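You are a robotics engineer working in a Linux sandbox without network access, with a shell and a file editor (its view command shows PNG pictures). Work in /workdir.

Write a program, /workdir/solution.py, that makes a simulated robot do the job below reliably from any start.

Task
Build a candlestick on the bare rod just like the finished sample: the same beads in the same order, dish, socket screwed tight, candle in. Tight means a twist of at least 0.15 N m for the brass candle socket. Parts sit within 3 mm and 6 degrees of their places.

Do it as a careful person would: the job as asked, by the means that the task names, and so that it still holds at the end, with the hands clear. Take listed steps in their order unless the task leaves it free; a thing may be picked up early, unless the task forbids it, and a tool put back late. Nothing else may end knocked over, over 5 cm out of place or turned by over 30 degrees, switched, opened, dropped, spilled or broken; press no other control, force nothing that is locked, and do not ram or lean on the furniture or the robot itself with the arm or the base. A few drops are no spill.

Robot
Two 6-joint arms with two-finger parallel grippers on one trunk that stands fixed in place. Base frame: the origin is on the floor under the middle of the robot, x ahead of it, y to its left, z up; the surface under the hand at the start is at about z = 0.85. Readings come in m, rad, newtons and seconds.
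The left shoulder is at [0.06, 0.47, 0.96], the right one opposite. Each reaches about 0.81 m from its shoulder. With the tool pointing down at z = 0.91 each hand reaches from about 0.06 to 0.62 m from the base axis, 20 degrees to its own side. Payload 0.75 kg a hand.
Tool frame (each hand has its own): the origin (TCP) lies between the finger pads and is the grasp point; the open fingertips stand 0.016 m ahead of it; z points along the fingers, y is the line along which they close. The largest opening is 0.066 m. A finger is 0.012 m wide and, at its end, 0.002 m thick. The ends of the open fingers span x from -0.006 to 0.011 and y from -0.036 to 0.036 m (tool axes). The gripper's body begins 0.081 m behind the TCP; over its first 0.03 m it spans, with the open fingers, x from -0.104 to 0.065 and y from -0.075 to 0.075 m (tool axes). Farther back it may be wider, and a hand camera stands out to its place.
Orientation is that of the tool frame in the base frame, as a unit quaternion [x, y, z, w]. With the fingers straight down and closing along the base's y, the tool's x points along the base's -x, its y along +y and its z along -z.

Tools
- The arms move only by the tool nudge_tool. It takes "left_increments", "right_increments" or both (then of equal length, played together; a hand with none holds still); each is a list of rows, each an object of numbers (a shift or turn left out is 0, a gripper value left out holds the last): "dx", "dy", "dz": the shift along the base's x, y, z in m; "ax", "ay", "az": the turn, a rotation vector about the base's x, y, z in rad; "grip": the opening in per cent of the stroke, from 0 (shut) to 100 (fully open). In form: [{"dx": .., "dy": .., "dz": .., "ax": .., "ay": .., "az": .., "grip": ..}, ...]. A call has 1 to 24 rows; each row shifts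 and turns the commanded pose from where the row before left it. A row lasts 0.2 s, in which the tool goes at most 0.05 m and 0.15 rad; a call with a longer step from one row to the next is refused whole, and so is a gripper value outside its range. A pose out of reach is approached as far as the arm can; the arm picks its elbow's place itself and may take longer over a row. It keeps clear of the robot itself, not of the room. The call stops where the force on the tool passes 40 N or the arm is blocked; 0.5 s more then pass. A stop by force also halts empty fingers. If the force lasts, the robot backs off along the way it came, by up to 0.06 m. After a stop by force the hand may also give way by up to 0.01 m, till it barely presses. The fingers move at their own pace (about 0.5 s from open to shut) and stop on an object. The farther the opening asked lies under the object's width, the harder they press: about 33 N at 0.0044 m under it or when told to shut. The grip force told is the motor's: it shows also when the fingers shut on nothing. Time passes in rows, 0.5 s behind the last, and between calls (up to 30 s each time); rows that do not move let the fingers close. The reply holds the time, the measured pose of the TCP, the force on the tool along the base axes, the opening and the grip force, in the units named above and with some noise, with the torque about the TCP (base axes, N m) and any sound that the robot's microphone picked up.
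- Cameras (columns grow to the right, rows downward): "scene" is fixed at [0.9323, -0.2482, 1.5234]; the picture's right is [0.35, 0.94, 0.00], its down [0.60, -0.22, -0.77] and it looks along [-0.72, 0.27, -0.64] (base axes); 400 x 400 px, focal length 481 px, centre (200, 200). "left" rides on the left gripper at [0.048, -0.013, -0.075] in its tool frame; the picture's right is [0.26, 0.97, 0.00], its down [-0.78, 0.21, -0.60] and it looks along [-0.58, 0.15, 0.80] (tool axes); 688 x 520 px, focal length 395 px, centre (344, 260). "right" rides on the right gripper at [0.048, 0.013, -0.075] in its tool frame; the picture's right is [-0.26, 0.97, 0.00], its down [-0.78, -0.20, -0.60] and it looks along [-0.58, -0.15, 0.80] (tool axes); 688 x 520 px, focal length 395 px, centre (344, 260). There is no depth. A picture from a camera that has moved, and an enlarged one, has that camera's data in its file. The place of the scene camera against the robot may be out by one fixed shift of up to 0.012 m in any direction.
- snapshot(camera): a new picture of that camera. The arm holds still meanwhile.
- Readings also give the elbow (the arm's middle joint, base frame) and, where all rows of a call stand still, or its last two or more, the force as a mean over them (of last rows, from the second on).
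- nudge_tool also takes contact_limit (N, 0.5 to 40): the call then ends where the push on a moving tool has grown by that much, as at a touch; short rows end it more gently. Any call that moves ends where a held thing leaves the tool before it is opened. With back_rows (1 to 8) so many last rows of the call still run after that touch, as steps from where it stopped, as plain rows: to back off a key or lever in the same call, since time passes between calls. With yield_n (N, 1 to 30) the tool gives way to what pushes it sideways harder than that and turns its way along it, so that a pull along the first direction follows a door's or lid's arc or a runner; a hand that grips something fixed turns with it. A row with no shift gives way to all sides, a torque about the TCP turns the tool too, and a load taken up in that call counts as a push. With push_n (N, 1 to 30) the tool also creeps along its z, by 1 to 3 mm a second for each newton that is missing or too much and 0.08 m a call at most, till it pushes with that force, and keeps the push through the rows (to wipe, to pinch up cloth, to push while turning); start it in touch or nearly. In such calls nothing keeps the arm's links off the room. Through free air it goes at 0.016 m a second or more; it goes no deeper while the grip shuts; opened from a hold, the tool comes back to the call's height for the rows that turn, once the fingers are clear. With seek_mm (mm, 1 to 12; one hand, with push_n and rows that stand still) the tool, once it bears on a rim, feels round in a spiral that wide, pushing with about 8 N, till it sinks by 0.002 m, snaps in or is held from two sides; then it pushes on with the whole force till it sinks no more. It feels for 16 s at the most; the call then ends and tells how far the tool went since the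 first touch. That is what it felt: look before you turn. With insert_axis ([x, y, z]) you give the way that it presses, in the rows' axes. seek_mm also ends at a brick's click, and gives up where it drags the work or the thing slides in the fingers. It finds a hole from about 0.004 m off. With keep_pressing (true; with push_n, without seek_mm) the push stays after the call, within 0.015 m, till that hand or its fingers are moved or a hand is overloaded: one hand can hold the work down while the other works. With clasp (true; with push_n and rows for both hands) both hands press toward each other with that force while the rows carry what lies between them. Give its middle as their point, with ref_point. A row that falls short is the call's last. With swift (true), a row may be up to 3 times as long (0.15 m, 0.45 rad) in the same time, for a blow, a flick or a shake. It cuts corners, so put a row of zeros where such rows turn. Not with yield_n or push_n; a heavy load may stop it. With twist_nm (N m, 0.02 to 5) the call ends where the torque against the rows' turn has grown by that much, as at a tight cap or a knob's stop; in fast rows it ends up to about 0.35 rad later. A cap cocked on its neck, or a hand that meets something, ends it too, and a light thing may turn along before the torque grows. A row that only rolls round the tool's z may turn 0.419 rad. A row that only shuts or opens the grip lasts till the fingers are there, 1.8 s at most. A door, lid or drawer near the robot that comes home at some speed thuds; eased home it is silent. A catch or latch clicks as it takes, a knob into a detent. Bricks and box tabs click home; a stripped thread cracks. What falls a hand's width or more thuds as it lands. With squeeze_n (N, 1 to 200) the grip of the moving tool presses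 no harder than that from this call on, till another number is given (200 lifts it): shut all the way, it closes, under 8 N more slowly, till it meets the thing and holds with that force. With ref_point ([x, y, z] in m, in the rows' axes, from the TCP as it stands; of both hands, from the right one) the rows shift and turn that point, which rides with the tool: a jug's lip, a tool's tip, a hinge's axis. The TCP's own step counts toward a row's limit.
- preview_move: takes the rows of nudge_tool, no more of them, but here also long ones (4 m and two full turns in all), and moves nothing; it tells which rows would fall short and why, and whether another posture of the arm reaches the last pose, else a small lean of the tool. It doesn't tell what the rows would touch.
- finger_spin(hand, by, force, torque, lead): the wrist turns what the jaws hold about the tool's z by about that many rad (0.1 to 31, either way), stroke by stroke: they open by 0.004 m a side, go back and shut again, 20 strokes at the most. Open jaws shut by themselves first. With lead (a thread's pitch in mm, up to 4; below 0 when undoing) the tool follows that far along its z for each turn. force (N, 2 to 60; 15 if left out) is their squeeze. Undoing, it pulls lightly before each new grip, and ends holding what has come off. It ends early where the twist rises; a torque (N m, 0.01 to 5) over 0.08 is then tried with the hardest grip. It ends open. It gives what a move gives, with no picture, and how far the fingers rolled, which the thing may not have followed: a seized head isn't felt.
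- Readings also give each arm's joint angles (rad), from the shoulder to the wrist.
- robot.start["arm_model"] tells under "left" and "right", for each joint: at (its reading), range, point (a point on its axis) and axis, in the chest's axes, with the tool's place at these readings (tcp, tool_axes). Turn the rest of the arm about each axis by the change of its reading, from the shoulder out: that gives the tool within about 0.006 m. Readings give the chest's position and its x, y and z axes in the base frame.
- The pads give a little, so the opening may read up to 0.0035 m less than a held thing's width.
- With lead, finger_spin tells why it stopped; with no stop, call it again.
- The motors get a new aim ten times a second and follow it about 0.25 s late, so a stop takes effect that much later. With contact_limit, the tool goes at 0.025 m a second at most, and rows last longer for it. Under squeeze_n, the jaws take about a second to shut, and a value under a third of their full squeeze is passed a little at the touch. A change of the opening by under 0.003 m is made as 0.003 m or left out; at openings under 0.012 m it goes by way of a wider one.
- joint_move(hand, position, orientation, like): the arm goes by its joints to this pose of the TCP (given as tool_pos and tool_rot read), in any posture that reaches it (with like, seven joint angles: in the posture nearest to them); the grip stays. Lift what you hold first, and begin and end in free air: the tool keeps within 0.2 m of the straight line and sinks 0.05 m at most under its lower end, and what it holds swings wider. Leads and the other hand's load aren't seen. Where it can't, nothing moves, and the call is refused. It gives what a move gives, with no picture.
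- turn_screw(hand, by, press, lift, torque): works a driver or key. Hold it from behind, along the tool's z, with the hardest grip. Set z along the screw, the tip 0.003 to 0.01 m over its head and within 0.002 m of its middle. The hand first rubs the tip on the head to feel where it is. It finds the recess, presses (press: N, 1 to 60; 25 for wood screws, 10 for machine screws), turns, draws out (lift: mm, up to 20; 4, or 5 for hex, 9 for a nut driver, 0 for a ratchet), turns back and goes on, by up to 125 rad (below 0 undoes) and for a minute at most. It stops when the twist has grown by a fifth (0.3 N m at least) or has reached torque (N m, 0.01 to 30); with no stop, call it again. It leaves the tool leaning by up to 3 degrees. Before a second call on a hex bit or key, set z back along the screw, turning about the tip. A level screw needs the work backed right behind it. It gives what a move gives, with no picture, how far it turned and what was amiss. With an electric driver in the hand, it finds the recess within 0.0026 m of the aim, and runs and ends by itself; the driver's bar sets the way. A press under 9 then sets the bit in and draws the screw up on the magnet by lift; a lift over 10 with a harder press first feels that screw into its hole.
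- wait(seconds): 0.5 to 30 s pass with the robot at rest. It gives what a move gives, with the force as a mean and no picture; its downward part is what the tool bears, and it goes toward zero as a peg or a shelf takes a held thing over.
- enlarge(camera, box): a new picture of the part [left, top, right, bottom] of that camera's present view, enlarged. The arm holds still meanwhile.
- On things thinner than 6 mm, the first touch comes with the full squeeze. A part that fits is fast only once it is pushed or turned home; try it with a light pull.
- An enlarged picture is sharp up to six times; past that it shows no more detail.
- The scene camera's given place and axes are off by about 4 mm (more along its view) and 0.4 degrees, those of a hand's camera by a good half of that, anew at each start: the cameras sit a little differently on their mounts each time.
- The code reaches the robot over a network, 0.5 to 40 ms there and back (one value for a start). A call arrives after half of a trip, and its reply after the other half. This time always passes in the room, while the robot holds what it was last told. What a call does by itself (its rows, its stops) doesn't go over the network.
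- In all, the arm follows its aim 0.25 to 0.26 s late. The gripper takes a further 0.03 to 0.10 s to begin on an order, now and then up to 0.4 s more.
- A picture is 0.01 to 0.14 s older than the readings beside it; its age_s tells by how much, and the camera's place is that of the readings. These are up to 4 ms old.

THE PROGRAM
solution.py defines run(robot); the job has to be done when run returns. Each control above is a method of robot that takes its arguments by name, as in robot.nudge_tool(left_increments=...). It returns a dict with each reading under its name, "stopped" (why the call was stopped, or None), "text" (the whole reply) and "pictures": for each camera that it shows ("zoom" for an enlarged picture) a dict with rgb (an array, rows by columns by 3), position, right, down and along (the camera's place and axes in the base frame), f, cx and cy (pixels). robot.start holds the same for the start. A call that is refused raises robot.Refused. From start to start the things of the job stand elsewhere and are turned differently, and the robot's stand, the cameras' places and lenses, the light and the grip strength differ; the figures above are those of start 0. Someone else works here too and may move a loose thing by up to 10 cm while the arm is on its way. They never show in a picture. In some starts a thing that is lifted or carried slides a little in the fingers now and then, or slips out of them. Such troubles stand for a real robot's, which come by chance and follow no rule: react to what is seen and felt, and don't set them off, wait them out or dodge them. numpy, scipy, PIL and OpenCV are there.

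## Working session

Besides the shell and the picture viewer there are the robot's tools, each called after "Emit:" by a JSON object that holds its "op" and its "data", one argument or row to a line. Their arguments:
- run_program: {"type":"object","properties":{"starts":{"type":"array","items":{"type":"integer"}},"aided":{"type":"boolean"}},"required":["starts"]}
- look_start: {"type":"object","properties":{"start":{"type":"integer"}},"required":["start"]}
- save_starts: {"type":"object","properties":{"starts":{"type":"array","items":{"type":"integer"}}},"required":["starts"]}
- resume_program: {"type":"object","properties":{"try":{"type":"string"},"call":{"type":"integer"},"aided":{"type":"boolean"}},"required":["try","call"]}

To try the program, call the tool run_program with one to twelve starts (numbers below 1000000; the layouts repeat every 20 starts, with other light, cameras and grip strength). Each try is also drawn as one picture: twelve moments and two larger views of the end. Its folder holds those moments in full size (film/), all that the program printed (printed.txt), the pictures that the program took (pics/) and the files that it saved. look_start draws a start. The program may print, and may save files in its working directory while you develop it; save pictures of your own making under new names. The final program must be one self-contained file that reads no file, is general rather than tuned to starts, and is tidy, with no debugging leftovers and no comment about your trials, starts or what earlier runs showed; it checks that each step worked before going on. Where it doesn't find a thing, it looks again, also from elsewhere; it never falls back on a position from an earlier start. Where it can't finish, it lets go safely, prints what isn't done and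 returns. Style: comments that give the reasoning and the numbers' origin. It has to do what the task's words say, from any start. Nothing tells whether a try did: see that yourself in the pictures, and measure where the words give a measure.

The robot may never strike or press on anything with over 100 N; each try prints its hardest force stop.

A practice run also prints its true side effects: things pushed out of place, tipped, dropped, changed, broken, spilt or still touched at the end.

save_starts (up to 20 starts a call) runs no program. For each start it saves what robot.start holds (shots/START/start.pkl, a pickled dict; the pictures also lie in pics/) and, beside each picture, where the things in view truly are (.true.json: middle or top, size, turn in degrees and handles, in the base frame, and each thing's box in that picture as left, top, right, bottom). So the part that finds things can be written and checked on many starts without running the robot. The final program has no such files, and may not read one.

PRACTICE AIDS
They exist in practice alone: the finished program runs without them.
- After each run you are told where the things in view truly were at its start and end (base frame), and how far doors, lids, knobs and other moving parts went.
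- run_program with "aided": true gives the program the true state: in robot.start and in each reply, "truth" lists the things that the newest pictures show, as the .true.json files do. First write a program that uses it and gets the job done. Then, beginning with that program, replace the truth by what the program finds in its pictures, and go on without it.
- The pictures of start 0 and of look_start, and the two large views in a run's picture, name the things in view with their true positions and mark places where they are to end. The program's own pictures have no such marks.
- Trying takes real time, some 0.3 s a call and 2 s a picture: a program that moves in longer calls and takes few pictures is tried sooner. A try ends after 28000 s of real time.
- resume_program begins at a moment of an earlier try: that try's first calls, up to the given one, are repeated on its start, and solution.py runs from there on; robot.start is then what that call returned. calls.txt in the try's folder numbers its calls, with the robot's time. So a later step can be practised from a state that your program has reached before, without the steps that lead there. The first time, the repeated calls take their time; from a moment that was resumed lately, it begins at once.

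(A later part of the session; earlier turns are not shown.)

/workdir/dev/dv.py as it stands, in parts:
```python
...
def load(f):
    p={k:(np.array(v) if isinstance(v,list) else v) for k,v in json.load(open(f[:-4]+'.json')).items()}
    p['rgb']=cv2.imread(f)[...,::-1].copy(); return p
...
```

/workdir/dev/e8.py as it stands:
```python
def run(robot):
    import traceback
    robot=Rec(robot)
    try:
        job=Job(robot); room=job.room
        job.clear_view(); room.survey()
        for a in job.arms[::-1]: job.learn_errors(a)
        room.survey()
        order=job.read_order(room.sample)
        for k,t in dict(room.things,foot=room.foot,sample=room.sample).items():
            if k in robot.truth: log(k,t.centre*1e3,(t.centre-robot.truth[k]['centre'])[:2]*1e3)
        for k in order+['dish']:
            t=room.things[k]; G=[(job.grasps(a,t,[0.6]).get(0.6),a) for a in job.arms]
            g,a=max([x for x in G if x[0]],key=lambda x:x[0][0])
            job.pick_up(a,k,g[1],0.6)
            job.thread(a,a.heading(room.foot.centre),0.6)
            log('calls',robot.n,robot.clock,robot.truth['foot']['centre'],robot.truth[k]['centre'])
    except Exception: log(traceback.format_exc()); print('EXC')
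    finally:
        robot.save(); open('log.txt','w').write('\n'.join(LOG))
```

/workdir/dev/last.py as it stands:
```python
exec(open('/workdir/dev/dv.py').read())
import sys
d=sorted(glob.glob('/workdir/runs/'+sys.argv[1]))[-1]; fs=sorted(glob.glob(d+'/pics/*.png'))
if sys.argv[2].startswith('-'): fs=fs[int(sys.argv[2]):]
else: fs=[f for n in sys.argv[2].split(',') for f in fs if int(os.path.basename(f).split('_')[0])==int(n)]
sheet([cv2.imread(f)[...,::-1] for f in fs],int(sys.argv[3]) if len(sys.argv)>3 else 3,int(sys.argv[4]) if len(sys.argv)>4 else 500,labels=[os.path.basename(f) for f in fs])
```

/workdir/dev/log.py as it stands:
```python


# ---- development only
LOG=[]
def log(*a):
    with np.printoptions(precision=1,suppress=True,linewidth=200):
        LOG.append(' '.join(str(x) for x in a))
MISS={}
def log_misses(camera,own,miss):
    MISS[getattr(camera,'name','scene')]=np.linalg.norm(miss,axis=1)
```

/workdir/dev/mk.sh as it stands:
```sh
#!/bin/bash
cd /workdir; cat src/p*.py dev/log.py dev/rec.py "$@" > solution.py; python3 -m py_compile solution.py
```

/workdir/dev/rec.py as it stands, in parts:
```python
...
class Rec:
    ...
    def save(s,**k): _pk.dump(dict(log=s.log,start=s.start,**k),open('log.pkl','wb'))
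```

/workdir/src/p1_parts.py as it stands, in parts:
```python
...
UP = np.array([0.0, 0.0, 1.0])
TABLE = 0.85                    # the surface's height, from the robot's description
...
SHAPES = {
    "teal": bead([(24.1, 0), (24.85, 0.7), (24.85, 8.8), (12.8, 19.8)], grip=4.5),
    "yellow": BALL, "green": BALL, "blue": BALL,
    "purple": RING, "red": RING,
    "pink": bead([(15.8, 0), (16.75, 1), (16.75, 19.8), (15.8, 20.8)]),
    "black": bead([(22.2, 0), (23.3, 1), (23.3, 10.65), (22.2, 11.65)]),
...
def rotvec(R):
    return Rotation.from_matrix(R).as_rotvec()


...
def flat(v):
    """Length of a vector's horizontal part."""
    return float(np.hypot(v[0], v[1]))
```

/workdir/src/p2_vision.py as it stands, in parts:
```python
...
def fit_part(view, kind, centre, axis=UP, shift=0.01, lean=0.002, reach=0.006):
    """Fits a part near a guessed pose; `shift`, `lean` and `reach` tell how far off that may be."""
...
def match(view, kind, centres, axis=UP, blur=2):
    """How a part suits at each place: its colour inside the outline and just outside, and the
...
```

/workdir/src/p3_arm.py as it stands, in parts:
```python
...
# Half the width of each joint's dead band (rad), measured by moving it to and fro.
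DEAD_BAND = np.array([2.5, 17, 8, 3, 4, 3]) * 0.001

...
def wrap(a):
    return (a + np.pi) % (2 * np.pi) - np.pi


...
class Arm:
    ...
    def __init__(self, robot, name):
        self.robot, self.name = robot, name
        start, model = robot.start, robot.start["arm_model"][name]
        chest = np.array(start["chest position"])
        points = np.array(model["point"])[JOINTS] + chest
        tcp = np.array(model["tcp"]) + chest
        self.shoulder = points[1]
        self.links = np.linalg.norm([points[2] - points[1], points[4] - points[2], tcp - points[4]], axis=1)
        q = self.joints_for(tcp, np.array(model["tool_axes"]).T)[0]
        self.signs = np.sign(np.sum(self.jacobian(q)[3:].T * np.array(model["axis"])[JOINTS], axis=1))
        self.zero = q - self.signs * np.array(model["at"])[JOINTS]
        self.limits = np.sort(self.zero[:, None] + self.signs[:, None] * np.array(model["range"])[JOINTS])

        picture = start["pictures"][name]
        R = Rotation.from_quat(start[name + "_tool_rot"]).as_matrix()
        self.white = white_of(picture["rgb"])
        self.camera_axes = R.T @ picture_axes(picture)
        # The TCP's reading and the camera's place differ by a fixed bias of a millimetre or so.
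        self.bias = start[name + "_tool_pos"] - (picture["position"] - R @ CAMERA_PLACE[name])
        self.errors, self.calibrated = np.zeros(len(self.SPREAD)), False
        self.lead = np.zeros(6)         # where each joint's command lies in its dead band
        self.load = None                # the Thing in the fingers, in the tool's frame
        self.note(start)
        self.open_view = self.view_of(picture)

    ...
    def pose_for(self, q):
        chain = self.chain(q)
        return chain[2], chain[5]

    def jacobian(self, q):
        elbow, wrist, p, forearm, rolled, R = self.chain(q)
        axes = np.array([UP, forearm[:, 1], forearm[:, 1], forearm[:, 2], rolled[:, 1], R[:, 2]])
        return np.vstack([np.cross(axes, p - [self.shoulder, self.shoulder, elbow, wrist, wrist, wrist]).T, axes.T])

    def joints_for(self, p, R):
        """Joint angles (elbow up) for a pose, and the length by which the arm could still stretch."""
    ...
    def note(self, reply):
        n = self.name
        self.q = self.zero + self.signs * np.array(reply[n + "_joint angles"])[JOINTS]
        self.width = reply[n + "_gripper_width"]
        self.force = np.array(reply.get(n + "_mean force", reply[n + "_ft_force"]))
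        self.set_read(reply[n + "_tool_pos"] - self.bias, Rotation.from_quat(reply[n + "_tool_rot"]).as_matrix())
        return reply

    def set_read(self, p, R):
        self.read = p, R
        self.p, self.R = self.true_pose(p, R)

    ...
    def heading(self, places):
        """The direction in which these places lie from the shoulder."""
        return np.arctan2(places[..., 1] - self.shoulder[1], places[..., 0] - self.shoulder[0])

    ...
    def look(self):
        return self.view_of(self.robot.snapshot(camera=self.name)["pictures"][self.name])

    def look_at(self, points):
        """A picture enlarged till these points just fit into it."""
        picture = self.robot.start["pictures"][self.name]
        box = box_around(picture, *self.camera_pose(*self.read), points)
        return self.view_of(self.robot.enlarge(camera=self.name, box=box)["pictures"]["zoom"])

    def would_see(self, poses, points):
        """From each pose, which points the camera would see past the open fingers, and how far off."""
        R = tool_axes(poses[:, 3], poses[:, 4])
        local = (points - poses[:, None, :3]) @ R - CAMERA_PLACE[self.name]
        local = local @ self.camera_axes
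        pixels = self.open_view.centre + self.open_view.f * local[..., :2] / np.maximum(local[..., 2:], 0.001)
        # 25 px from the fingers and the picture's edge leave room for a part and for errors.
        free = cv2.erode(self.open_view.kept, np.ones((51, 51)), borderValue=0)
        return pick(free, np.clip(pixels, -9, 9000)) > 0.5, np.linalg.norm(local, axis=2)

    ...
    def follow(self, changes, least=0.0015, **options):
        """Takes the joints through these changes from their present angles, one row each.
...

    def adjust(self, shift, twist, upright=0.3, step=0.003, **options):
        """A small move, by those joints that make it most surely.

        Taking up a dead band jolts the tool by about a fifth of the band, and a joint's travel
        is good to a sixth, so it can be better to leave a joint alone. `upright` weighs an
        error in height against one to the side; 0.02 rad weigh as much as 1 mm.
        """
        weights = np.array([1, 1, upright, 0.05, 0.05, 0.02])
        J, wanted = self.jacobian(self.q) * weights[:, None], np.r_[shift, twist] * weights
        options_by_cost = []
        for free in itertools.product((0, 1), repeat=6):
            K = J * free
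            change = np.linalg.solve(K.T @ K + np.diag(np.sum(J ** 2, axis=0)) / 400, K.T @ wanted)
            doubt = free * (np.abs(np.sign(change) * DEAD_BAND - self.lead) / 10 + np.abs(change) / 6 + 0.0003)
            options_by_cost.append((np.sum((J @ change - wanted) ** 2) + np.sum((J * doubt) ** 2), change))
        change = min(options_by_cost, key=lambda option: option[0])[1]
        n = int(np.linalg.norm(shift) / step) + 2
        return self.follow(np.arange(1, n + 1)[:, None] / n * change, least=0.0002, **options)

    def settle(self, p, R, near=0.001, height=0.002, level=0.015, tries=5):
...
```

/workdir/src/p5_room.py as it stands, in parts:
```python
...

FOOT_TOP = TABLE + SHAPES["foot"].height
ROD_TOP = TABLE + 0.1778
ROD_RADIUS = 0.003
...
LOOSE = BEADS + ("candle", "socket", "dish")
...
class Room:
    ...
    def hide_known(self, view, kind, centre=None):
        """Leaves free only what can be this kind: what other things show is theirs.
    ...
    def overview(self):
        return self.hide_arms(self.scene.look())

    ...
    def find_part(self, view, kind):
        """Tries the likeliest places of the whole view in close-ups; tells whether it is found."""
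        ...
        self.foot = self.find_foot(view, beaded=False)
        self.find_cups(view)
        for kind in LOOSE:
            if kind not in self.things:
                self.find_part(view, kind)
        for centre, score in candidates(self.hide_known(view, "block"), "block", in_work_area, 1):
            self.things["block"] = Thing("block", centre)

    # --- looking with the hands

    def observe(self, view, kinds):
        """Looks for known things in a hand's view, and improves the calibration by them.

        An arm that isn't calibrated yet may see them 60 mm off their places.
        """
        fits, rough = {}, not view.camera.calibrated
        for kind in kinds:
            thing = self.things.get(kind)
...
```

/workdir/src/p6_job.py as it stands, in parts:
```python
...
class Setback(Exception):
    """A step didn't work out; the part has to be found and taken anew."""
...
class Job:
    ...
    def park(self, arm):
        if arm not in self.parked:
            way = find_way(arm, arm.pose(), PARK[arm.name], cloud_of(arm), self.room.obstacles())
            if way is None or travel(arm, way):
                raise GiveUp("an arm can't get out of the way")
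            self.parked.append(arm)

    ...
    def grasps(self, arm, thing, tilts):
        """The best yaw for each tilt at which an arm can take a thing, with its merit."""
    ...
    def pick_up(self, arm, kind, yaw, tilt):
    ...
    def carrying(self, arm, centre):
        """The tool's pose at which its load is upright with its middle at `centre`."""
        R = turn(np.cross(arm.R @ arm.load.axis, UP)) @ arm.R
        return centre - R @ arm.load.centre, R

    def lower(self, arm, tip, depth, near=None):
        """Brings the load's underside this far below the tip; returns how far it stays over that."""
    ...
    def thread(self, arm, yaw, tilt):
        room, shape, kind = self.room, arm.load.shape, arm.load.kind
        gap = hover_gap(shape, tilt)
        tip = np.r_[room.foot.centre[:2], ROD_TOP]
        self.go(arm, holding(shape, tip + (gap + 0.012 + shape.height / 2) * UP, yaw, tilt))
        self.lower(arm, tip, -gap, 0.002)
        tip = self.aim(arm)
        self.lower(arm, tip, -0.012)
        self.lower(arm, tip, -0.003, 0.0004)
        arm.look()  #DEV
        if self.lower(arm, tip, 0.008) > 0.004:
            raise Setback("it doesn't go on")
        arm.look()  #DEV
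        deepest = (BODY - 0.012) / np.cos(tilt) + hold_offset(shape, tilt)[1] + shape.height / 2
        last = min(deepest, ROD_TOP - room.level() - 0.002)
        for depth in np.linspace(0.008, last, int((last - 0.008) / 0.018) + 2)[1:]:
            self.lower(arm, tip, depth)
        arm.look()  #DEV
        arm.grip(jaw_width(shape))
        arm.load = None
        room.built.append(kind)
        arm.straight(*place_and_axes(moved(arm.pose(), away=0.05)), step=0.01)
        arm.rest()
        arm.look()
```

```bash
cd /workdir; python3 - <<'E'
import pickle,numpy as np
np.set_printoptions(precision=1,suppress=True,linewidth=250)
L=pickle.load(open('runs/012_start0/log.pkl','rb'))
t=0
for e in L['log']:
    if 'clock' not in e: continue
    rows=e['args'].get('right_increments') or e['args'].get('left_increments') or []
    if 72<=e['n']<=92: 
        print(e['n'],e['call'],len(rows),'%.2f'%(e['clock']-t-0.2*len(rows)),np.array(e['right_tool_pos'])*1e3,np.array(e['right_joint angles'])[[0,1,3,4,5,6]]*1e3, e['right_ft_force'])
        if e['n'] in(79,80): print(np.array([[r[k] for k in('dx','dy','dz','ax','ay','az')] for r in rows])*1e3); print(e['text'])
    t=e['clock']
E
```

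```text
72 nudge_tool 5 0.50 [ 349.8 -187.5  906.1] [  511.   166.  2023.   745.   881. -1686.] [0.3, -1.0, -5.1]
73 nudge_tool 18 0.60 [ 356.5   21.  1080.8] [1038.  394. 1056.  -33. 1134.  -38.] [-5.0, -8.0, -3.5]
74 nudge_tool 2 0.50 [ 354.5   19.1 1069.7] [1035.  375. 1122.  -19. 1082.  -30.] [4.6, 9.0, 2.1]
75 nudge_tool 3 0.60 [ 353.1   18.9 1074.4] [1033.  367. 1126.   -5. 1079.  -47.] [5.3, 7.9, 2.3]
76 wait 0 1.00 [ 353.    18.7 1074.4] [1031.  365. 1127.   -5. 1079.  -47.] [3.9, 6.9, 3.1]
79 nudge_tool 5 0.60 [ 350.8   20.8 1056.7] [1038.  363. 1189.   -9. 1018.  -40.] [4.7, 7.3, 2.8]
[[-0.2  0.2 -3.8  1.2 -0.4  0.1]
 [-2.7  1.6 -3.8  2.9  2.5  0.1]
 [-0.2  0.2 -3.8  1.2 -0.4  0.1]
 [-0.2  0.2 -3.8  1.2 -0.4  0.1]
 [-0.2  0.2 -3.8  1.2 -0.3  0.1]]
clock: 94.3
left_tool_pos: [0.2105, 0.3596, 1.1399]
left_tool_rot: [0.196, 0.981, 0.007, 0.001]
left_ft_force: [0.0, -0.1, -0.7]
left_wrist_torque: [-0.03, -0.05, -0.02]
left_gripper_width: 0.066
left_grasp_force: 0.0
left_joint angles: [0.648, -0.524, 0.0, 1.791, -0.014, 1.88, 0.248]
left_elbow: [-0.0179, 0.529, 1.25]
right_tool_pos: [0.3508, 0.0208, 1.0567]
right_tool_rot: [-0.494, 0.823, 0.132, 0.249]
right_ft_force: [4.7, 7.3, 2.8]
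right_wrist_torque: [-0.08, 0.08, 0.01]
right_gripper_width: 0.0488
right_grasp_force: 12.3
right_joint angles: [1.038, 0.363, 0.0, 1.189, -0.009, 1.018, -0.04]
right_elbow: [0.1422, -0.3298, 1.2191]
right joints allow a turn about the tool's z of: [2.967, -2.967]
chest position: [-0.0003, -0.0002, 0.9602]
chest axes: [[1.0, 0.0, 0.0], [0.0, 1.0, 0.0], [0.0, 0.0, 1.0]]
80 nudge_tool 3 0.60 [ 352.3   17.9 1045.3] [1031.  353. 1246.   -2.  963.  -47.] [4.6, 7.7, 1.0]
[[ 2.8 -1.9 -3.5  0.1 -3.6  0.1]
 [ 0.4 -0.5 -3.5  1.6 -1.   0.1]
 [ 0.4 -0.5 -3.5  1.6 -1.   0.1]]
clock: 95.5
left_tool_pos: [0.2105, 0.3596, 1.1399]
left_tool_rot: [0.196, 0.981, 0.007, 0.001]
left_ft_force: [-0.6, 1.1, -0.2]
left_wrist_torque: [0.0, -0.08, -0.01]
left_gripper_width: 0.066
left_grasp_force: 0.1
left_joint angles: [0.648, -0.524, 0.0, 1.789, -0.014, 1.88, 0.248]
left_elbow: [-0.0179, 0.529, 1.25]
right_tool_pos: [0.3523, 0.0179, 1.0453]
right_tool_rot: [-0.493, 0.822, 0.135, 0.252]
right_ft_force: [4.6, 7.7, 1.0]
right_wrist_torque: [-0.11, 0.02, -0.01]
right_gripper_width: 0.0488
right_grasp_force: 12.8
right_joint angles: [1.031, 0.353, 0.0, 1.246, -0.002, 0.963, -0.047]
right_elbow: [0.1419, -0.333, 1.221]
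right joints allow a turn about the tool's z of: [2.967, -2.967]
chest position: [-0.0003, -0.0002, 0.9602]
chest axes: [[1.0, 0.0, 0.0], [0.0, 1.0, 0.0], [0.0, 0.0, 1.0]]
81 nudge_tool 2 0.50 [ 352.    17.8 1045.3] [1030.  351. 1248.    5.  962.  -61.] [1.6, 4.1, -0.2]
82 nudge_tool 2 0.60 [ 351.6   19.6 1046.2] [1030.  351. 1250.   12.  953.  -70.] [3.8, 5.1, 0.1]
84 nudge_tool 3 0.50 [ 351.9   18.4 1038.9] [1030.  351. 1274.    9.  932.  -70.] [-0.4, 0.7, 1.7]
86 nudge_tool 5 0.60 [ 350.9   18.3 1019.7] [1033.  360. 1319.    2.  885.  -73.] [1.7, 2.2, 1.7]
87 nudge_tool 5 0.50 [ 352.    18.5 1001.2] [1026.  374. 1358.   21.  838.  -79.] [0.8, 2.0, 1.4]
88 nudge_tool 4 0.60 [351.5  19.  988.5] [1030.  377. 1400.   12.  784.  -73.] [1.3, 0.2, 3.3]
89 nudge_tool 5 0.50 [351.8  19.4 971. ] [1030.  394. 1431.   10.  737.  -73.] [1.1, 0.6, 2.5]
90 nudge_tool 4 0.60 [351.5  18.6 956.4] [1033.  407. 1461.    0.  700.  -66.] [1.5, 1.7, 3.1]
91 nudge_tool 5 0.50 [351.7  18.2 939.7] [1028.  424. 1492.   17.  649.  -84.] [1.1, 2.2, 2.8]
```

```bash
cd /workdir; python3 dev/last.py 012_start0 -12 4 430
```

```text
(no output)
```

View /workdir/dev/m.png

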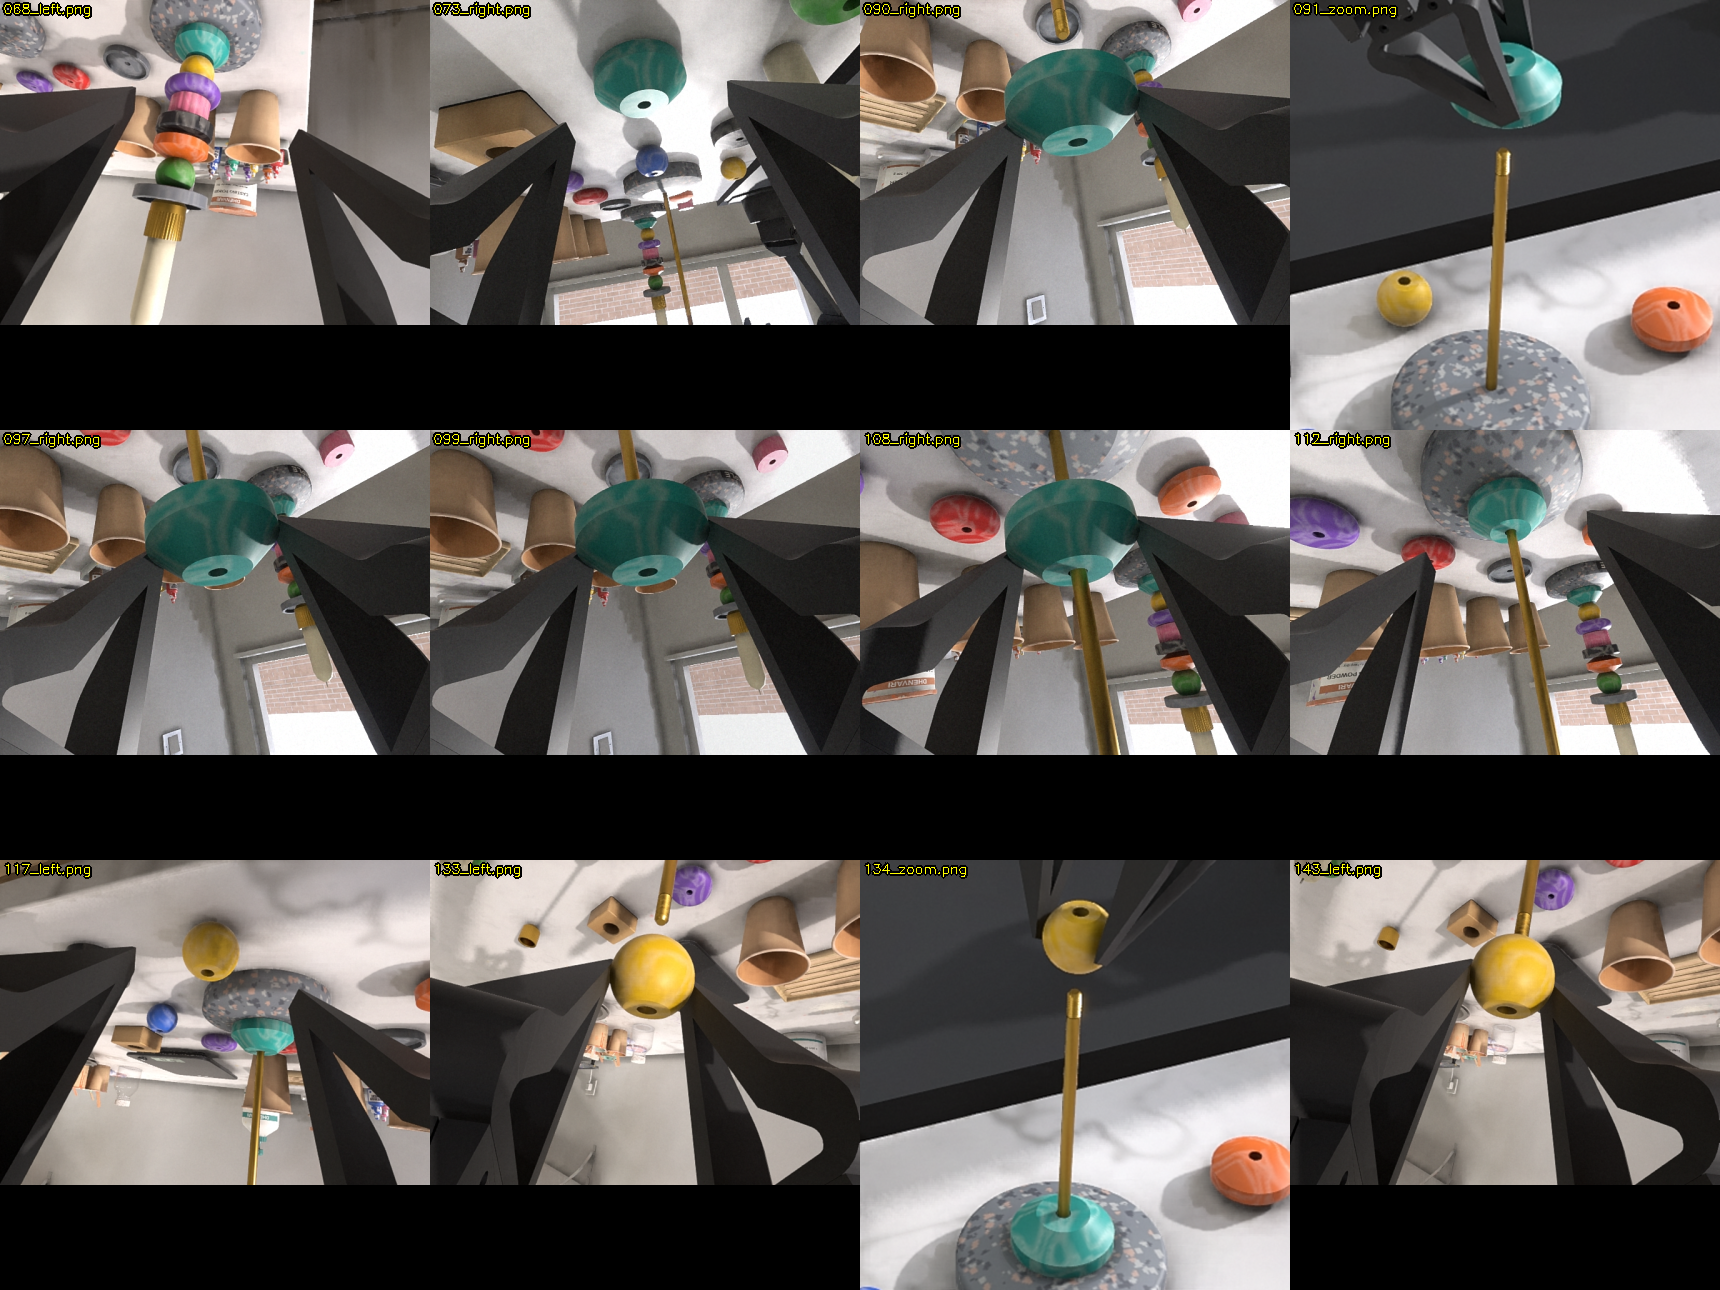

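```bash
cd /workdir; python3 - <<'E'
s=open('src/p3_arm.py').read()
s=s.replace("DEAD_BAND = np.array([2.5, 17, 8, 3, 4, 3])","DEAD_BAND = np.array([2.5, 19, 8, 3, 4, 3])")
s=s.replace('''    def adjust(self, shift, twist, upright=0.3, step=0.003, **options):''','''    def adjust(self, shift, twist, upright, shoulder=True):''')
s=s.replace('''        for free in itertools.product((0, 1), repeat=6):''','''        for free in itertools.product((0, 1), {0, shoulder}, *[(0, 1)] * 4):''')
s=s.replace('''        n = int(np.linalg.norm(shift) / step) + 2
        return self.follow(np.arange(1, n + 1)[:, None] / n * change, least=0.0002, **options)
''','''        return self.glide(change, np.linalg.norm(shift))

    def glide(self, change, length):
        """Changes the joint angles evenly, at 15 mm a second."""
        n = int(length / 0.003) + 2
        return self.follow(np.arange(1, n + 1)[:, None] / n * change, least=0.0002)

    def sink(self, distance):
        """Lowers the tool by the shoulder alone. At the rod's height that is nearly straight down."""
        return self.glide(-distance / self.jacobian(self.q)[2, 1] * np.eye(6)[1], abs(distance))

    def line_up(self, p, R, near=0.0004, tries=6):
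        """Brings the tool to where the shoulder alone will take it down through p."""
        for attempt in range(tries + 1):
            arc = self.jacobian(self.q)[:3, 1]
            shift = p - self.p - (p - self.p)[2] * arc / arc[2]
            if flat(shift) < near or attempt == tries:
                return flat(shift)
            self.adjust(shift, rotvec(R @ self.R.T), upright=0.25, shoulder=False)
''')
old=s[s.index("    def look_at(self, points):"):s.index("    def would_see")]
s=s.replace(old,'')
s=s.replace('''        self.set_read(reply[n + "_tool_pos"] - self.bias, Rotation.from_quat(reply[n + "_tool_rot"]).as_matrix())
''','''        # The joints tell the tool's orientation with less noise than its own reading has,
        # once their zeros have been averaged from many readings.
        p = reply[n + "_tool_pos"] - self.bias
        self.readings += 1
        drift = wrap(self.joints_for(p, Rotation.from_quat(reply[n + "_tool_rot"]).as_matrix())[0] - self.q)
        self.zero += drift / min(self.readings, 30)
        self.set_read(p, self.pose_for(self.q + drift / min(self.readings, 30))[1])
''')
s=s.replace('''        self.load = None ''','''        self.readings = 1
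        self.load = None ''')
open('src/p3_arm.py','w').write(s)

s=open('src/p6_job.py').read()
old=s[s.index("        self.lower(arm, tip, -0.012)\n"):s.index("        deepest = ")]
new='''        self.lower(arm, tip, -0.015)
        self.lower(arm, tip, -0.005)
        p, R = self.carrying(arm, tip + shape.height / 2 * UP)
        n = self.robot.n  #DEV
        miss = arm.line_up(p, R)
        log("   lined up", self.robot.n - n, "%.2f" % (miss * 1e3), (arm.p - p) * 1e3)  #DEV
        for _ in range(2):
            if arm.p[2] > p[2] - 0.003:
                arm.sink(arm.p[2] - p[2] + 0.005)
                log("   sunk", (arm.p - p) * 1e3, arm.force)  #DEV
        if arm.p[2] > p[2] - 0.003:
            raise Setback("it doesn't go on")
'''
s=s.replace(old,new)
s=s.replace("        arm.look()  #DEV\n","")
s=s.replace("np.linspace(0.008, last, int((last - 0.008) / 0.018) + 2)[1:]","np.linspace(0.005, last, int((last - 0.005) / 0.018) + 2)[1:]")
open('src/p6_job.py','w').write(s)
E
cat >> dev/rec.py <<'E'
def _register():
    import sys,types
    m=types.ModuleType('sol'); m.__dict__.update(globals()); sys.modules['sol']=m
    for v in list(globals().values()):
        if isinstance(v,type) and v.__module__==__name__: v.__module__='sol'
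def checkpoint(job,name):
    _register()
    class P(_pk.Pickler):
        def persistent_id(s,o): return 'robot' if isinstance(o,Rec) else None
    with open('ckpt_%s.pkl'%name,'wb') as f: P(f).dump((job,job.robot.n,job.robot.truth))
    log('CHECKPOINT',name,'call',job.robot.n)
def restore(robot,path):
    _register()
    class U(_pk.Unpickler):
        def persistent_load(s,o): return robot
    job,robot.n,t=U(open(path,'rb')).load(); robot.truth={**t,**robot.truth}
    return job
E
python3 - <<'E'
s=open('/workdir/dev/e8.py').read()
s=s.replace("robot.truth[k]['centre'])\n","robot.truth[k]['centre'])\n        checkpoint(job,'dish')\n")
s=s.replace("        for k in order+","        checkpoint(job,'cal')\n        for k in order+")
open('/workdir/dev/e8.py','w').write(s)
E
bash dev/mk.sh dev/e8.py
```

```text
(no output)
```

Emit:
{"op": "run_program", "data": {
  "starts": [13],
  "aided": true
}}

```text
start 13: the program ran to its end; ended at 207 s after 167 calls; force stops 0; side effects: none; picture: runs/013_start13/film.png
truly, at the start (base frame, m): candlestick foot middle [0.318, -0.067, 0.939], turned -21.0 degrees; teal cone bead middle [0.291, -0.279, 0.86], turned -17.0 degrees; yellow ball bead middle [0.304, 0.15, 0.863], turned 85.0 degrees; purple ring bead middle [0.444, -0.139, 0.857], turned -80.0 degrees; pink drum bead middle [0.282, 0.061, 0.861], turned 72.0 degrees; black disc bead middle [0.269, -0.18, 0.856], turned -85.0 degrees; orange spindle bead middle [0.352, 0.042, 0.86], turned -88.0 degrees; green ball bead middle [0.414, -0.363, 0.863], turned 61.0 degrees; grey drip dish middle [0.444, 0.014, 0.855], turned -88.0 degrees; cream candle middle [0.256, -0.374, 0.89], turned -108.0 degrees; brass candle socket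 middle [0.378, -0.297, 0.865], turned 139.0 degrees; blue ball bead middle [0.356, -0.18, 0.863], turned -90.0 degrees; finished sample candlestick middle [0.416, 0.147, 0.98], turned -79.0 degrees; candle block middle [0.438, -0.27, 0.862], turned -90.0 degrees; red ring bead middle [0.452, -0.07, 0.857], turned -90.0 degrees; clean paper cup middle [0.55, -0.1, 0.892], turned -80.0 degrees
truly, at the end (base frame, m): candlestick foot middle [0.318, -0.067, 0.939], turned -21.0 degrees; teal cone bead middle [0.318, -0.068, 0.884], turned 46.0 degrees; yellow ball bead middle [0.317, -0.067, 0.907], turned 75.0 degrees; purple ring bead middle [0.318, -0.067, 0.927], turned -115.0 degrees; pink drum bead middle [0.251, 0.021, 0.861], turned 71.0 degrees; black disc bead middle [0.269, -0.18, 0.856], turned -85.0 degrees; orange spindle bead middle [0.352, 0.042, 0.86], turned -88.0 degrees; green ball bead middle [0.414, -0.363, 0.863], turned 61.0 degrees; grey drip dish middle [0.444, 0.014, 0.855], turned -88.0 degrees; cream candle middle [0.256, -0.374, 0.89], turned -108.0 degrees; brass candle socket middle [0.378, -0.297, 0.865], turned 139.0 degrees; finished sample candlestick middle [0.416, 0.147, 0.98], turned -79.0 degrees; red ring bead middle [0.452, -0.07, 0.857], turned -90.0 degrees; blue ball bead middle [0.356, -0.18, 0.863], turned -90.0 degrees; clean paper cup middle [0.54, -0.005, 0.892], turned -125.0 degrees; clean paper cup middle [0.55, 0.09, 0.892], turned -40.0 degrees
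truly, parts that move: scale tare button slides from 0 (shut) to 2 (open) mm: -0 at the start, -0 to -0 on the way, -0 at the end
EXC
```

```bash
cd /workdir; cat runs/013_start13/log.txt | grep -v "find\|^cal \|   at \|depth [0-9]" | cut -c1-200
```

```text
order ['teal', 'yellow', 'purple', 'pink', 'black', 'orange', 'green']
teal [ 296.4 -278.2  859.9] [5.4 0.8]
green [ 419.4 -361.1  863. ] [5.4 1.9]
blue [ 360.8 -179.1  863. ] [4.8 0.9]
purple [ 448.4 -138.   857.3] [4.4 1. ]
red [456.3 -68.7 857.4] [4.3 1.3]
pink [285.6  61.8 860.4] [3.6 0.8]
orange [355.3  42.5 859.8] [3.3 0.5]
yellow [307.6 150.9 863. ] [3.6 0.9]
black [ 273.8 -179.3  855.8] [4.8 0.7]
candle [ 262.8 -373.4  890. ] [6.8 0.6]
socket [ 383.6 -295.8  865.4] [5.6 1.2]
dish [447.4  16.2 854.1] [3.4 2.2]
block [ 445.3 -269.3  862. ] [7.3 0.7]
foot [321.9 -66.1 861. ] [3.9 0.9]
sample [419.2 148.7 861. ] [3.2 1.7]
CHECKPOINT cal call 61
pick teal right yaw -0.07 tilt 0.60 [ 296.5 -278.2  859.9] [-0.6 -0.1 -0. ] 3 miss 0.52
   width 49.0 of 49.7 [ 0.2 -0.   4.6]
   depth -31 [0.3 1.3 3. ] [-0.5  1.9  0.7] -> 1 [-1.1 -0.6 -0.6] [5.1 6.7 1.7]
   part sup 0.98 seen 1.00 hole 1.00 [5.4 5.3] [ 0.5  0.5  0.4 12.4 10.9 87.3] rod sup 0.99 seen 0.72 [0.8 0.  0.2] [0.8 0.9 1.2] d [-1.7 -1.1 39.7]
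   part sup 1.00 seen 0.44 hole 0.00 [ 9.1 -6.1] [ 4.7  2.4  2.9 18.3 23.1 30.3] rod sup 1.00 seen 1.00 [ 0.6 -0.1  0.2] [4.6 2.3 3.1] d [-1.5 -1.  39.9]
   offset [-1.6 -1.  39.7] load [ 4.2 -0.8  8.8] [-571.2   -2.9 -820.8]
   depth -15 [-0.6 -0.1 -1.1] [-3.6 -1.3  2. ] -> 0 [-0.6 -0.1 -1.1] [0.3 0.4 1.3]
   depth -5 [ 0.6  0.5 -0.7] [-0.3  7.4  0.8] -> 0 [ 0.6  0.5 -0.7] [1.  1.2 2.7]
   lined up 4 0.07 [ 0.1 -0.   0. ]
   sunk [-0.3  0.8 -4.3] [-1.  -1.9 -1.1]
calls 95 113.3 [0.318, -0.067, 0.939] [0.318, -0.067, 0.884]
pick yellow right yaw 1.19 tilt 0.60 [307.4 151.1 863. ] [ 0.7  1.8 -0. ] 1 miss 0.64
   width 29.8 of 30.6 [-0.1  0.3  1.1]
   depth -15 [-0.2 -2.6 -2.9] [-4.1  5.4 -4.6] -> 1 [ 0.9 -0.1  1.5] [-2.5 -5.1 -1.6]
   part sup 0.98 seen 1.00 hole 1.00 [ -3.6 -22. ] [  0.5   0.5   0.4  23.1  24.1 110.7] rod sup 0.97 seen 0.74 [ 0.7 -0.3  0. ] [0.8 0.9 1.1] d [ 0.4 -0.4 31.2]
   part sup 1.00 seen 0.28 hole 0.00 [ -3.5 -21.9] [ 4.7  2.4  2.9 30.4 30.3 30.4] rod sup 0.98 seen 1.00 [ 0.5 -0.3  0.4] [4.6 2.3 3.1] d [ 1.8  0.8 30.1]
   offset [ 1.5  0.8 29.9] load [ 6.9 -0.4  7.8] [-549.4  -12.4 -835.4]
   depth -15 [-0.1  0.2 -2. ] [ 2.1  1.2 -0.8] -> 0 [-0.1  0.2 -2. ] [-3.4 -4.9 -2.2]
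   depth -5 [-0.5 -0.3 -0.5] [1.2 1.7 1.9] -> 0 [-0.5 -0.3 -0.5] [1.2 1.5 3. ]
   lined up 1 0.34 [-0.4 -0.7  2.1]
   sunk [ 0.1  0.2 -3. ] [0.3 0.3 1.7]
   sunk [ 0.3  0.9 -6. ] [-0.5 -1.7 -0.6]
calls 129 158.3 [0.318, -0.067, 0.939] [0.317, -0.067, 0.907]
pick purple right yaw 1.61 tilt 0.60 [ 448.4 -138.   857.3] [-0.1 -0.9  0. ] 2 miss 0.59
   width 47.5 of 48.4 [-0.8 -0.6  1.2]
   depth -25 [1.2 0.1 2.3] [ 4.8 -1.4 -2.4] -> 1 [ 0.6 -1.7 -0.1] [ 2.4  3.1 -0.6]
   part sup 0.96 seen 1.00 hole 0.92 [13.8 -2.8] [ 0.5  0.5  0.4 10.  11.2 90.7] rod sup 0.99 seen 0.80 [ 1.  -0.4 -0. ] [0.8 0.9 1.1] d [ 0.1 -1.9 32.8]
   part sup 1.00 seen 0.38 hole 0.00 [15.1 -4.5] [ 4.7  2.4  2.9 26.  23.1 30.3] rod sup 1.00 seen 1.00 [ 0.7 -0.5  0.4] [4.6 2.3 3.1] d [ 0.9 -1.  32.3]
   offset [ 0.8 -1.1 32. ] load [ 5.2 -0.7 11.4] [-569.6   -6.5 -821.9]
   depth -15 [-0.4  1.1 -1.7] [-4.   6.4 -0.1] -> 0 [-0.4  1.1 -1.7] [ 0.  -0.5  2. ]
   depth -5 [-1.3  0.4  1.2] [ 4.8 -0.2 -0.3] -> 0 [-1.3  0.4  1.2] [3.9 6.4 1.1]
   lined up 2 0.40 [-0.5 -1.3  5.8]
   sunk [ 0.1  0.5 -8.3] [-0.4 -0.8  0.3]
calls 164 201.6 [0.318, -0.067, 0.939] [0.318, -0.067, 0.927]
pick pink right yaw 0.72 tilt 0.60 [285.4  62.  860.4] False 1 miss 0.62
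Traceback (most recent call last):
  File "solution.py", line 1508, in run
    job.pick_up(a,k,g[1],0.6)
    ~~~~~~~~~~~^^^^^^^^^^^^^^
  File "solution.py", line 1353, in pick_up
    raise Setback("it isn't where it was")
sol.Setback: it isn't where it was
```

```bash
cd /workdir; python3 - <<'E'
s=open('src/p5_room.py').read()
s=s.replace('''FOOT_TOP = TABLE + SHAPES["foot"].height
''','''FOOT_TOP = TABLE + 0.024
''')
s=s.replace('''    # --- looking with the hands
''','''    def check(self):
        """Looks whether everything is still in its place, and finds what isn't."""
        view = self.overview()
        for kind in LOOSE:
            thing = self.things.get(kind)
            if thing:
                self.hide_known(view, kind, thing.centre)
                fit = fit_part(view, kind, thing.centre, thing.axis, 0.001, 0.002, 0.005)
                inside = match(view, kind, thing.centre[None], thing.axis)[0][0]
                log("  check", kind, "seen %.2f sup %.2f inside %.2f" % (fit.seen, fit.support, inside), (fit.centre - thing.centre) * 1e3)  #DEV
                if fit.seen > 0.5 and inside < 0.4:
                    self.find_part(view, kind)

    # --- looking with the hands
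''')
open('src/p5_room.py','w').write(s)
E
cat > dev/e9.py <<'E'
def run(robot):
    import traceback
    robot=Rec(robot)
    try:
        job=restore(robot,'/workdir/runs/013_start13/ckpt_cal.pkl'); room=job.room
        for k in ['teal', 'yellow', 'purple', 'pink', 'black', 'orange', 'green','dish']:
            for i in range(3):
                try:
                    if i: [job.park(a) for a in job.arms]
                    room.check()
                    t=room.things[k]; G=[(job.grasps(a,t,[0.6]).get(0.6),a) for a in job.arms]
                    g,a=max([x for x in G if x[0]],key=lambda x:x[0][0])
                    job.pick_up(a,k,g[1],0.6); break
                except Setback as e: log('SETBACK',e)
            job.thread(a,a.heading(room.foot.centre),0.6)
            log('calls',robot.n,robot.clock,robot.truth['foot']['centre'],robot.truth[k]['centre'])
            checkpoint(job,k)
    except Exception: log(traceback.format_exc()); print('EXC')
    finally:
        robot.save(); open('log.txt','w').write('\n'.join(LOG))
E
bash dev/mk.sh dev/e9.py; sed -n 59,63p runs/013_start13/calls.txt
```

```text
59 65.6 s enlarge
60 69.5 s nudge_tool
61 69.6 s snapshot
62 72.7 s nudge_tool
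63 76.0 s nudge_tool
```

Emit:
{"op": "resume_program", "data": {
  "try": "013_start13",
  "call": 61,
  "aided": true
}}

```text
start 13: the program ran to its end; ended at 377 s after 251 calls; force stops 0; side effects: none; picture: runs/014_start13/film.png
truly, at the start (base frame, m): candlestick foot middle [0.318, -0.067, 0.939], turned -21.0 degrees; teal cone bead middle [0.291, -0.279, 0.86], turned -17.0 degrees; yellow ball bead middle [0.304, 0.15, 0.863], turned 85.0 degrees; purple ring bead middle [0.444, -0.139, 0.857], turned -80.0 degrees; pink drum bead middle [0.282, 0.061, 0.861], turned 72.0 degrees; black disc bead middle [0.269, -0.18, 0.856], turned -85.0 degrees; orange spindle bead middle [0.352, 0.042, 0.86], turned -88.0 degrees; green ball bead middle [0.414, -0.363, 0.863], turned 61.0 degrees; grey drip dish middle [0.444, 0.014, 0.855], turned -88.0 degrees; cream candle middle [0.256, -0.374, 0.89], turned -108.0 degrees; brass candle socket middle [0.378, -0.297, 0.865], turned 139.0 degrees; blue ball bead middle [0.356, -0.18, 0.863], turned -90.0 degrees; finished sample candlestick middle [0.416, 0.147, 0.98], turned -79.0 degrees; candle block middle [0.438, -0.27, 0.862], turned -90.0 degrees; red ring bead middle [0.452, -0.07, 0.857], turned -90.0 degrees; clean paper cup middle [0.55, -0.1, 0.892], turned -80.0 degrees
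truly, at the end (base frame, m): candlestick foot middle [0.318, -0.067, 0.939], turned -21.0 degrees; teal cone bead middle [0.318, -0.067, 0.884], turned 45.0 degrees; yellow ball bead middle [0.318, -0.067, 0.907], turned 73.0 degrees; purple ring bead middle [0.318, -0.067, 0.927], turned -115.0 degrees; pink drum bead middle [0.318, -0.067, 0.945], turned 95.0 degrees; black disc bead middle [0.318, -0.067, 0.962], turned -127.0 degrees; orange spindle bead middle [0.318, -0.066, 0.978], turned -131.0 degrees; green ball bead middle [0.318, -0.066, 1.001], turned 58.0 degrees; grey drip dish middle [0.444, 0.014, 0.855], turned -88.0 degrees; cream candle middle [0.256, -0.374, 0.89], turned -108.0 degrees; brass candle socket middle [0.378, -0.297, 0.865], turned 139.0 degrees; blue ball bead middle [0.356, -0.18, 0.863], turned -90.0 degrees; candle block middle [0.438, -0.27, 0.862], turned -90.0 degrees; finished sample candlestick middle [0.416, 0.147, 0.98], turned -79.0 degrees; scale tare button middle [0.544, -0.335, 0.869], slid to -0.0 (shut 0.0, open 0.002)
truly, parts that move: scale tare button slides from 0 (shut) to 2 (open) mm: -0 at the start, -0 to -0 on the way, -0 at the end
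EXC
```

```bash
cd /workdir; ls runs | tail -2; cat runs/014*/log.txt | grep -v "find\|^cal \|   at \|depth [0-9-]\|  check" | cut -c1-200
```

```text
013_start13
014_start13
pick teal right yaw -0.07 tilt 0.60 [ 296.5 -278.2  859.9] [-0.4 -0.2 -0. ] 3 miss 0.52
   width 49.0 of 49.7 [-1.   1.3  6.4]
   part sup 0.96 seen 1.00 hole 1.00 [ 1.1 -1.2] [ 0.5  0.5  0.4 12.3 10.7 84.4] rod sup 0.97 seen 0.61 [ 0.8 -0.3  0.1] [0.8 0.9 1.2] d [-1.4  0.5 39.7]
   part sup 1.00 seen 0.46 hole 0.00 [  1.6 -14.7] [ 4.7  2.4  2.9 16.9 23.  30.3] rod sup 1.00 seen 1.00 [ 0.7 -0.2  0.3] [4.6 2.3 3.1] d [-1.4  0.4 40. ]
   offset [-1.5  0.4 39.8] load [ 5.3 -0.7  9. ] [-573.7   -2.4 -819.1]
   lined up 6 1.15 [-0.9 -0.4 -1.1]
   sunk [-0.4 -0.8 -1.2] [-1.8 -2.4  1.4]
   sunk [-0.  -0.3 -8.2] [-0.9 -1.5  0.4]
calls 99 116.2 [0.318, -0.067, 0.939] [0.318, -0.067, 0.884]
CHECKPOINT teal call 99
pick yellow right yaw 1.19 tilt 0.60 [307.4 151.1 863. ] [ 0.7  1.6 -0. ] 1 miss 0.6
   width 29.9 of 30.6 [-2.8 -6.5  0.8]
   part sup 0.99 seen 1.00 hole 0.92 [  5.4 -21.9] [  0.5   0.5   0.4  23.8  22.4 110.1] rod sup 0.99 seen 0.85 [ 0.7 -0.3 -0. ] [0.8 0.9 1.1] d [-1.6 -2.6 30. ]
   part sup 1.00 seen 0.26 hole 0.00 [  5.5 -21.9] [ 4.7  2.4  2.9 30.4 30.4 30.4] rod sup 1.00 seen 1.00 [ 0.5 -0.3  0.4] [4.6 2.3 3.1] d [-0.4 -1.6 29. ]
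   offset [-0.7 -1.6 28.8] load [ 6.6 -0.4  7.9] [-561.4  -20.  -827.3]
   lined up 6 1.16 [ 0.1 -0.6  7.3]
   sunk [ 1.2  0.9 -5.3] [-1.8 -0.5  2.5]
calls 134 161.8 [0.318, -0.067, 0.939] [0.318, -0.067, 0.907]
CHECKPOINT yellow call 134
pick purple right yaw 1.61 tilt 0.60 [ 448.3 -138.   857.3] [-0.1 -0.8  0. ] 2 miss 0.59
   width 47.5 of 48.4 [-1.5 -1.1  1.9]
   part sup 0.98 seen 1.00 hole 1.00 [14.8 -0.1] [ 0.5  0.5  0.4  9.8 10.8 90. ] rod sup 1.00 seen 0.73 [ 0.9 -0.5 -0. ] [0.8 0.9 1.1] d [ 0.6 -0.6 31.6]
   part sup 1.00 seen 0.37 hole 0.00 [16.2 -2. ] [ 4.7  2.4  2.9 25.5 24.3 30.3] rod sup 1.00 seen 1.00 [ 0.7 -0.5  0.4] [4.6 2.3 3.1] d [ 1.4  0.3 31.1]
   offset [ 1.3  0.2 30.8] load [ 6.9 -0.7 11.6] [-569.4  -19.1 -821.9]
   lined up 4 0.35 [-0.3 -0.2  0.1]
   sunk [ 0.4  1.5 -6. ] [-1.8 -4.  -1.5]
calls 170 204.0 [0.318, -0.067, 0.939] [0.318, -0.067, 0.927]
CHECKPOINT purple call 170
pick pink right yaw 0.59 tilt 0.60 [255.2  22.2 860.5] [ 1.1  0.5 -0.1] 3 miss 0.68
   width 32.8 of 33.5 [-1.1 -2.5  0.9]
   part sup 0.96 seen 1.00 hole 0.96 [ 4.3 -7.7] [  0.5   0.5   0.4  15.   15.2 111.3] rod sup 1.00 seen 0.81 [ 0.7 -0.6 -0.3] [0.8 0.9 1.1] d [-1.1 -1.4 33.8]
   part sup 1.00 seen 0.35 hole 0.00 [  5.  -13.9] [ 4.7  2.4  2.9 26.1 27.8 30.4] rod sup 0.99 seen 1.00 [ 0.5 -0.5  0.3] [4.6 2.3 3.1] d [-0.8 -0.8 33.6]
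   offset [-0.7 -0.9 33.4] load [ 4.8 -0.7  7.9] [-559.7  -14.4 -828.6]
   lined up 2 0.40 [-0.2 -0.8  2.7]
   sunk [ 0.2  0.4 -3.9] [0.1 0.3 1.8]
calls 203 243.7 [0.318, -0.067, 0.939] [0.318, -0.068, 0.945]
CHECKPOINT pink call 203
pick black right yaw 1.69 tilt 0.60 [ 273.4 -179.   855.8] [ 0.5  0.7 -0. ] 2 miss 0.63
   width 45.6 of 46.6 [-1.9 -3.4  3.9]
   part sup 0.91 seen 1.00 hole 1.00 [ -6.7 -13.1] [ 0.5  0.5  0.4 11.5 10.7 93.8] rod sup 1.00 seen 0.62 [ 0.5 -0.4 -0.1] [0.8 0.9 1.2] d [ 0.3 -0.2 34. ]
   part sup 0.63 seen 0.39 hole 0.00 [ -9.3 -13.4] [ 4.7  2.5  2.9 29.9 29.2 30.4] rod sup 0.99 seen 1.00 [ 0.3 -0.4  0.4] [4.6 2.3 3.1] d [-0.  -0.8 33.8]
   offset [ 0.  -0.5 34.2] load [ 7.7 -0.2 11.8] [-561.2   -1.4 -827.7]
   lined up 6 1.63 [1.1 0.3 3.2]
   sunk [ 1.   0.4 -0.2] [-3.1 -3.8  5.8]
   sunk [ 1.6  2.1 -8.7] [-0.5 -0.9  2.7]
calls 243 287.8 [0.318, -0.067, 0.939] [0.318, -0.067, 0.962]
CHECKPOINT black call 243
pick orange left yaw -0.37 tilt 0.60 [354.8  42.6 859.8] [-0.4  0.   0. ] 3 miss 0.35
   width 42.9 of 43.8 [-0.7  2.7  0.7]
   part sup 0.98 seen 1.00 hole 0.42 [ 13.3 -13.7] [ 0.4  0.6  0.4 10.7 10.1 90.5] rod sup 1.00 seen 0.86 [-0.  -0.5 -0.5] [0.6 0.9 1.1] d [ 1.2  0.4 29.9]
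   part sup 1.00 seen 0.53 hole 0.88 [ 19.8 -15.7] [ 4.7  2.4  2.9 17.4 15.3 30.3] rod sup 1.00 seen 1.00 [ 0.1 -0.1  0.1] [4.6 2.3 3.1] d [ 0.9 -0.6 29.1]
   offset [ 1.7 -0.5 29.1] load [4.2 0.2 9.9] [-569.     7.5 -822.3]
   lined up 6 0.29 [-0.1  0.7  5.4]
   sunk [-0.2  0.6 -1.6] [-1.5  4.3 -0.9]
   sunk [-0.2 -0.1 -5.4] [ 0.3 -0.6  3.2]
calls 280 333.2 [0.318, -0.067, 0.939] [0.318, -0.066, 0.978]
CHECKPOINT orange call 280
pick green right yaw 1.04 tilt 0.60 [ 418.9 -361.3  863. ] [ 0.2 -0.9  0. ] 1 miss 0.66
   width 29.6 of 30.6 [-2.4 -0.5  1. ]
   part sup 0.93 seen 1.00 hole 1.00 [-1.4 -3.5] [  0.5   0.5   0.4  21.4  20.6 109.9] rod sup 0.98 seen 0.88 [ 0.4 -0.4 -0. ] [0.8 0.9 1.1] d [-0.3  0.4 29.2]
   part sup 1.00 seen 0.27 hole 0.00 [-1.4 -3.5] [ 4.7  2.4  2.9 30.3 30.3 30.4] rod sup 0.98 seen 1.00 [ 0.2 -0.4  0.4] [4.6 2.3 3.1] d [ 0.8  1.5 28.4]
   offset [ 0.6  1.5 28.1] load [ 6.8 -0.1  8.4] [-564.    -1.6 -825.8]
   lined up 0 0.25 [-0.5 -0.3  2.8]
   sunk [-0.6  0.8 -4.6] [ 0.5 -0.2  1.5]
calls 308 370.5 [0.318, -0.067, 0.939] [0.318, -0.066, 1.001]
CHECKPOINT green call 308
SETBACK no free way
SETBACK no free way
SETBACK no free way
Traceback (most recent call last):
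  File "solution.py", line 1520, in run
    job.thread(a,a.heading(room.foot.centre),0.6)
    ~~~~~~~~~~^^^^^^^^^^^^^^^^^^^^^^^^^^^^^^^^^^^
  File "solution.py", line 1429, in thread
    room, shape, kind = self.room, arm.load.shape, arm.load.kind
                                   ^^^^^^^^^^^^^^
AttributeError: 'NoneType' object has no attribute 'shape'
```

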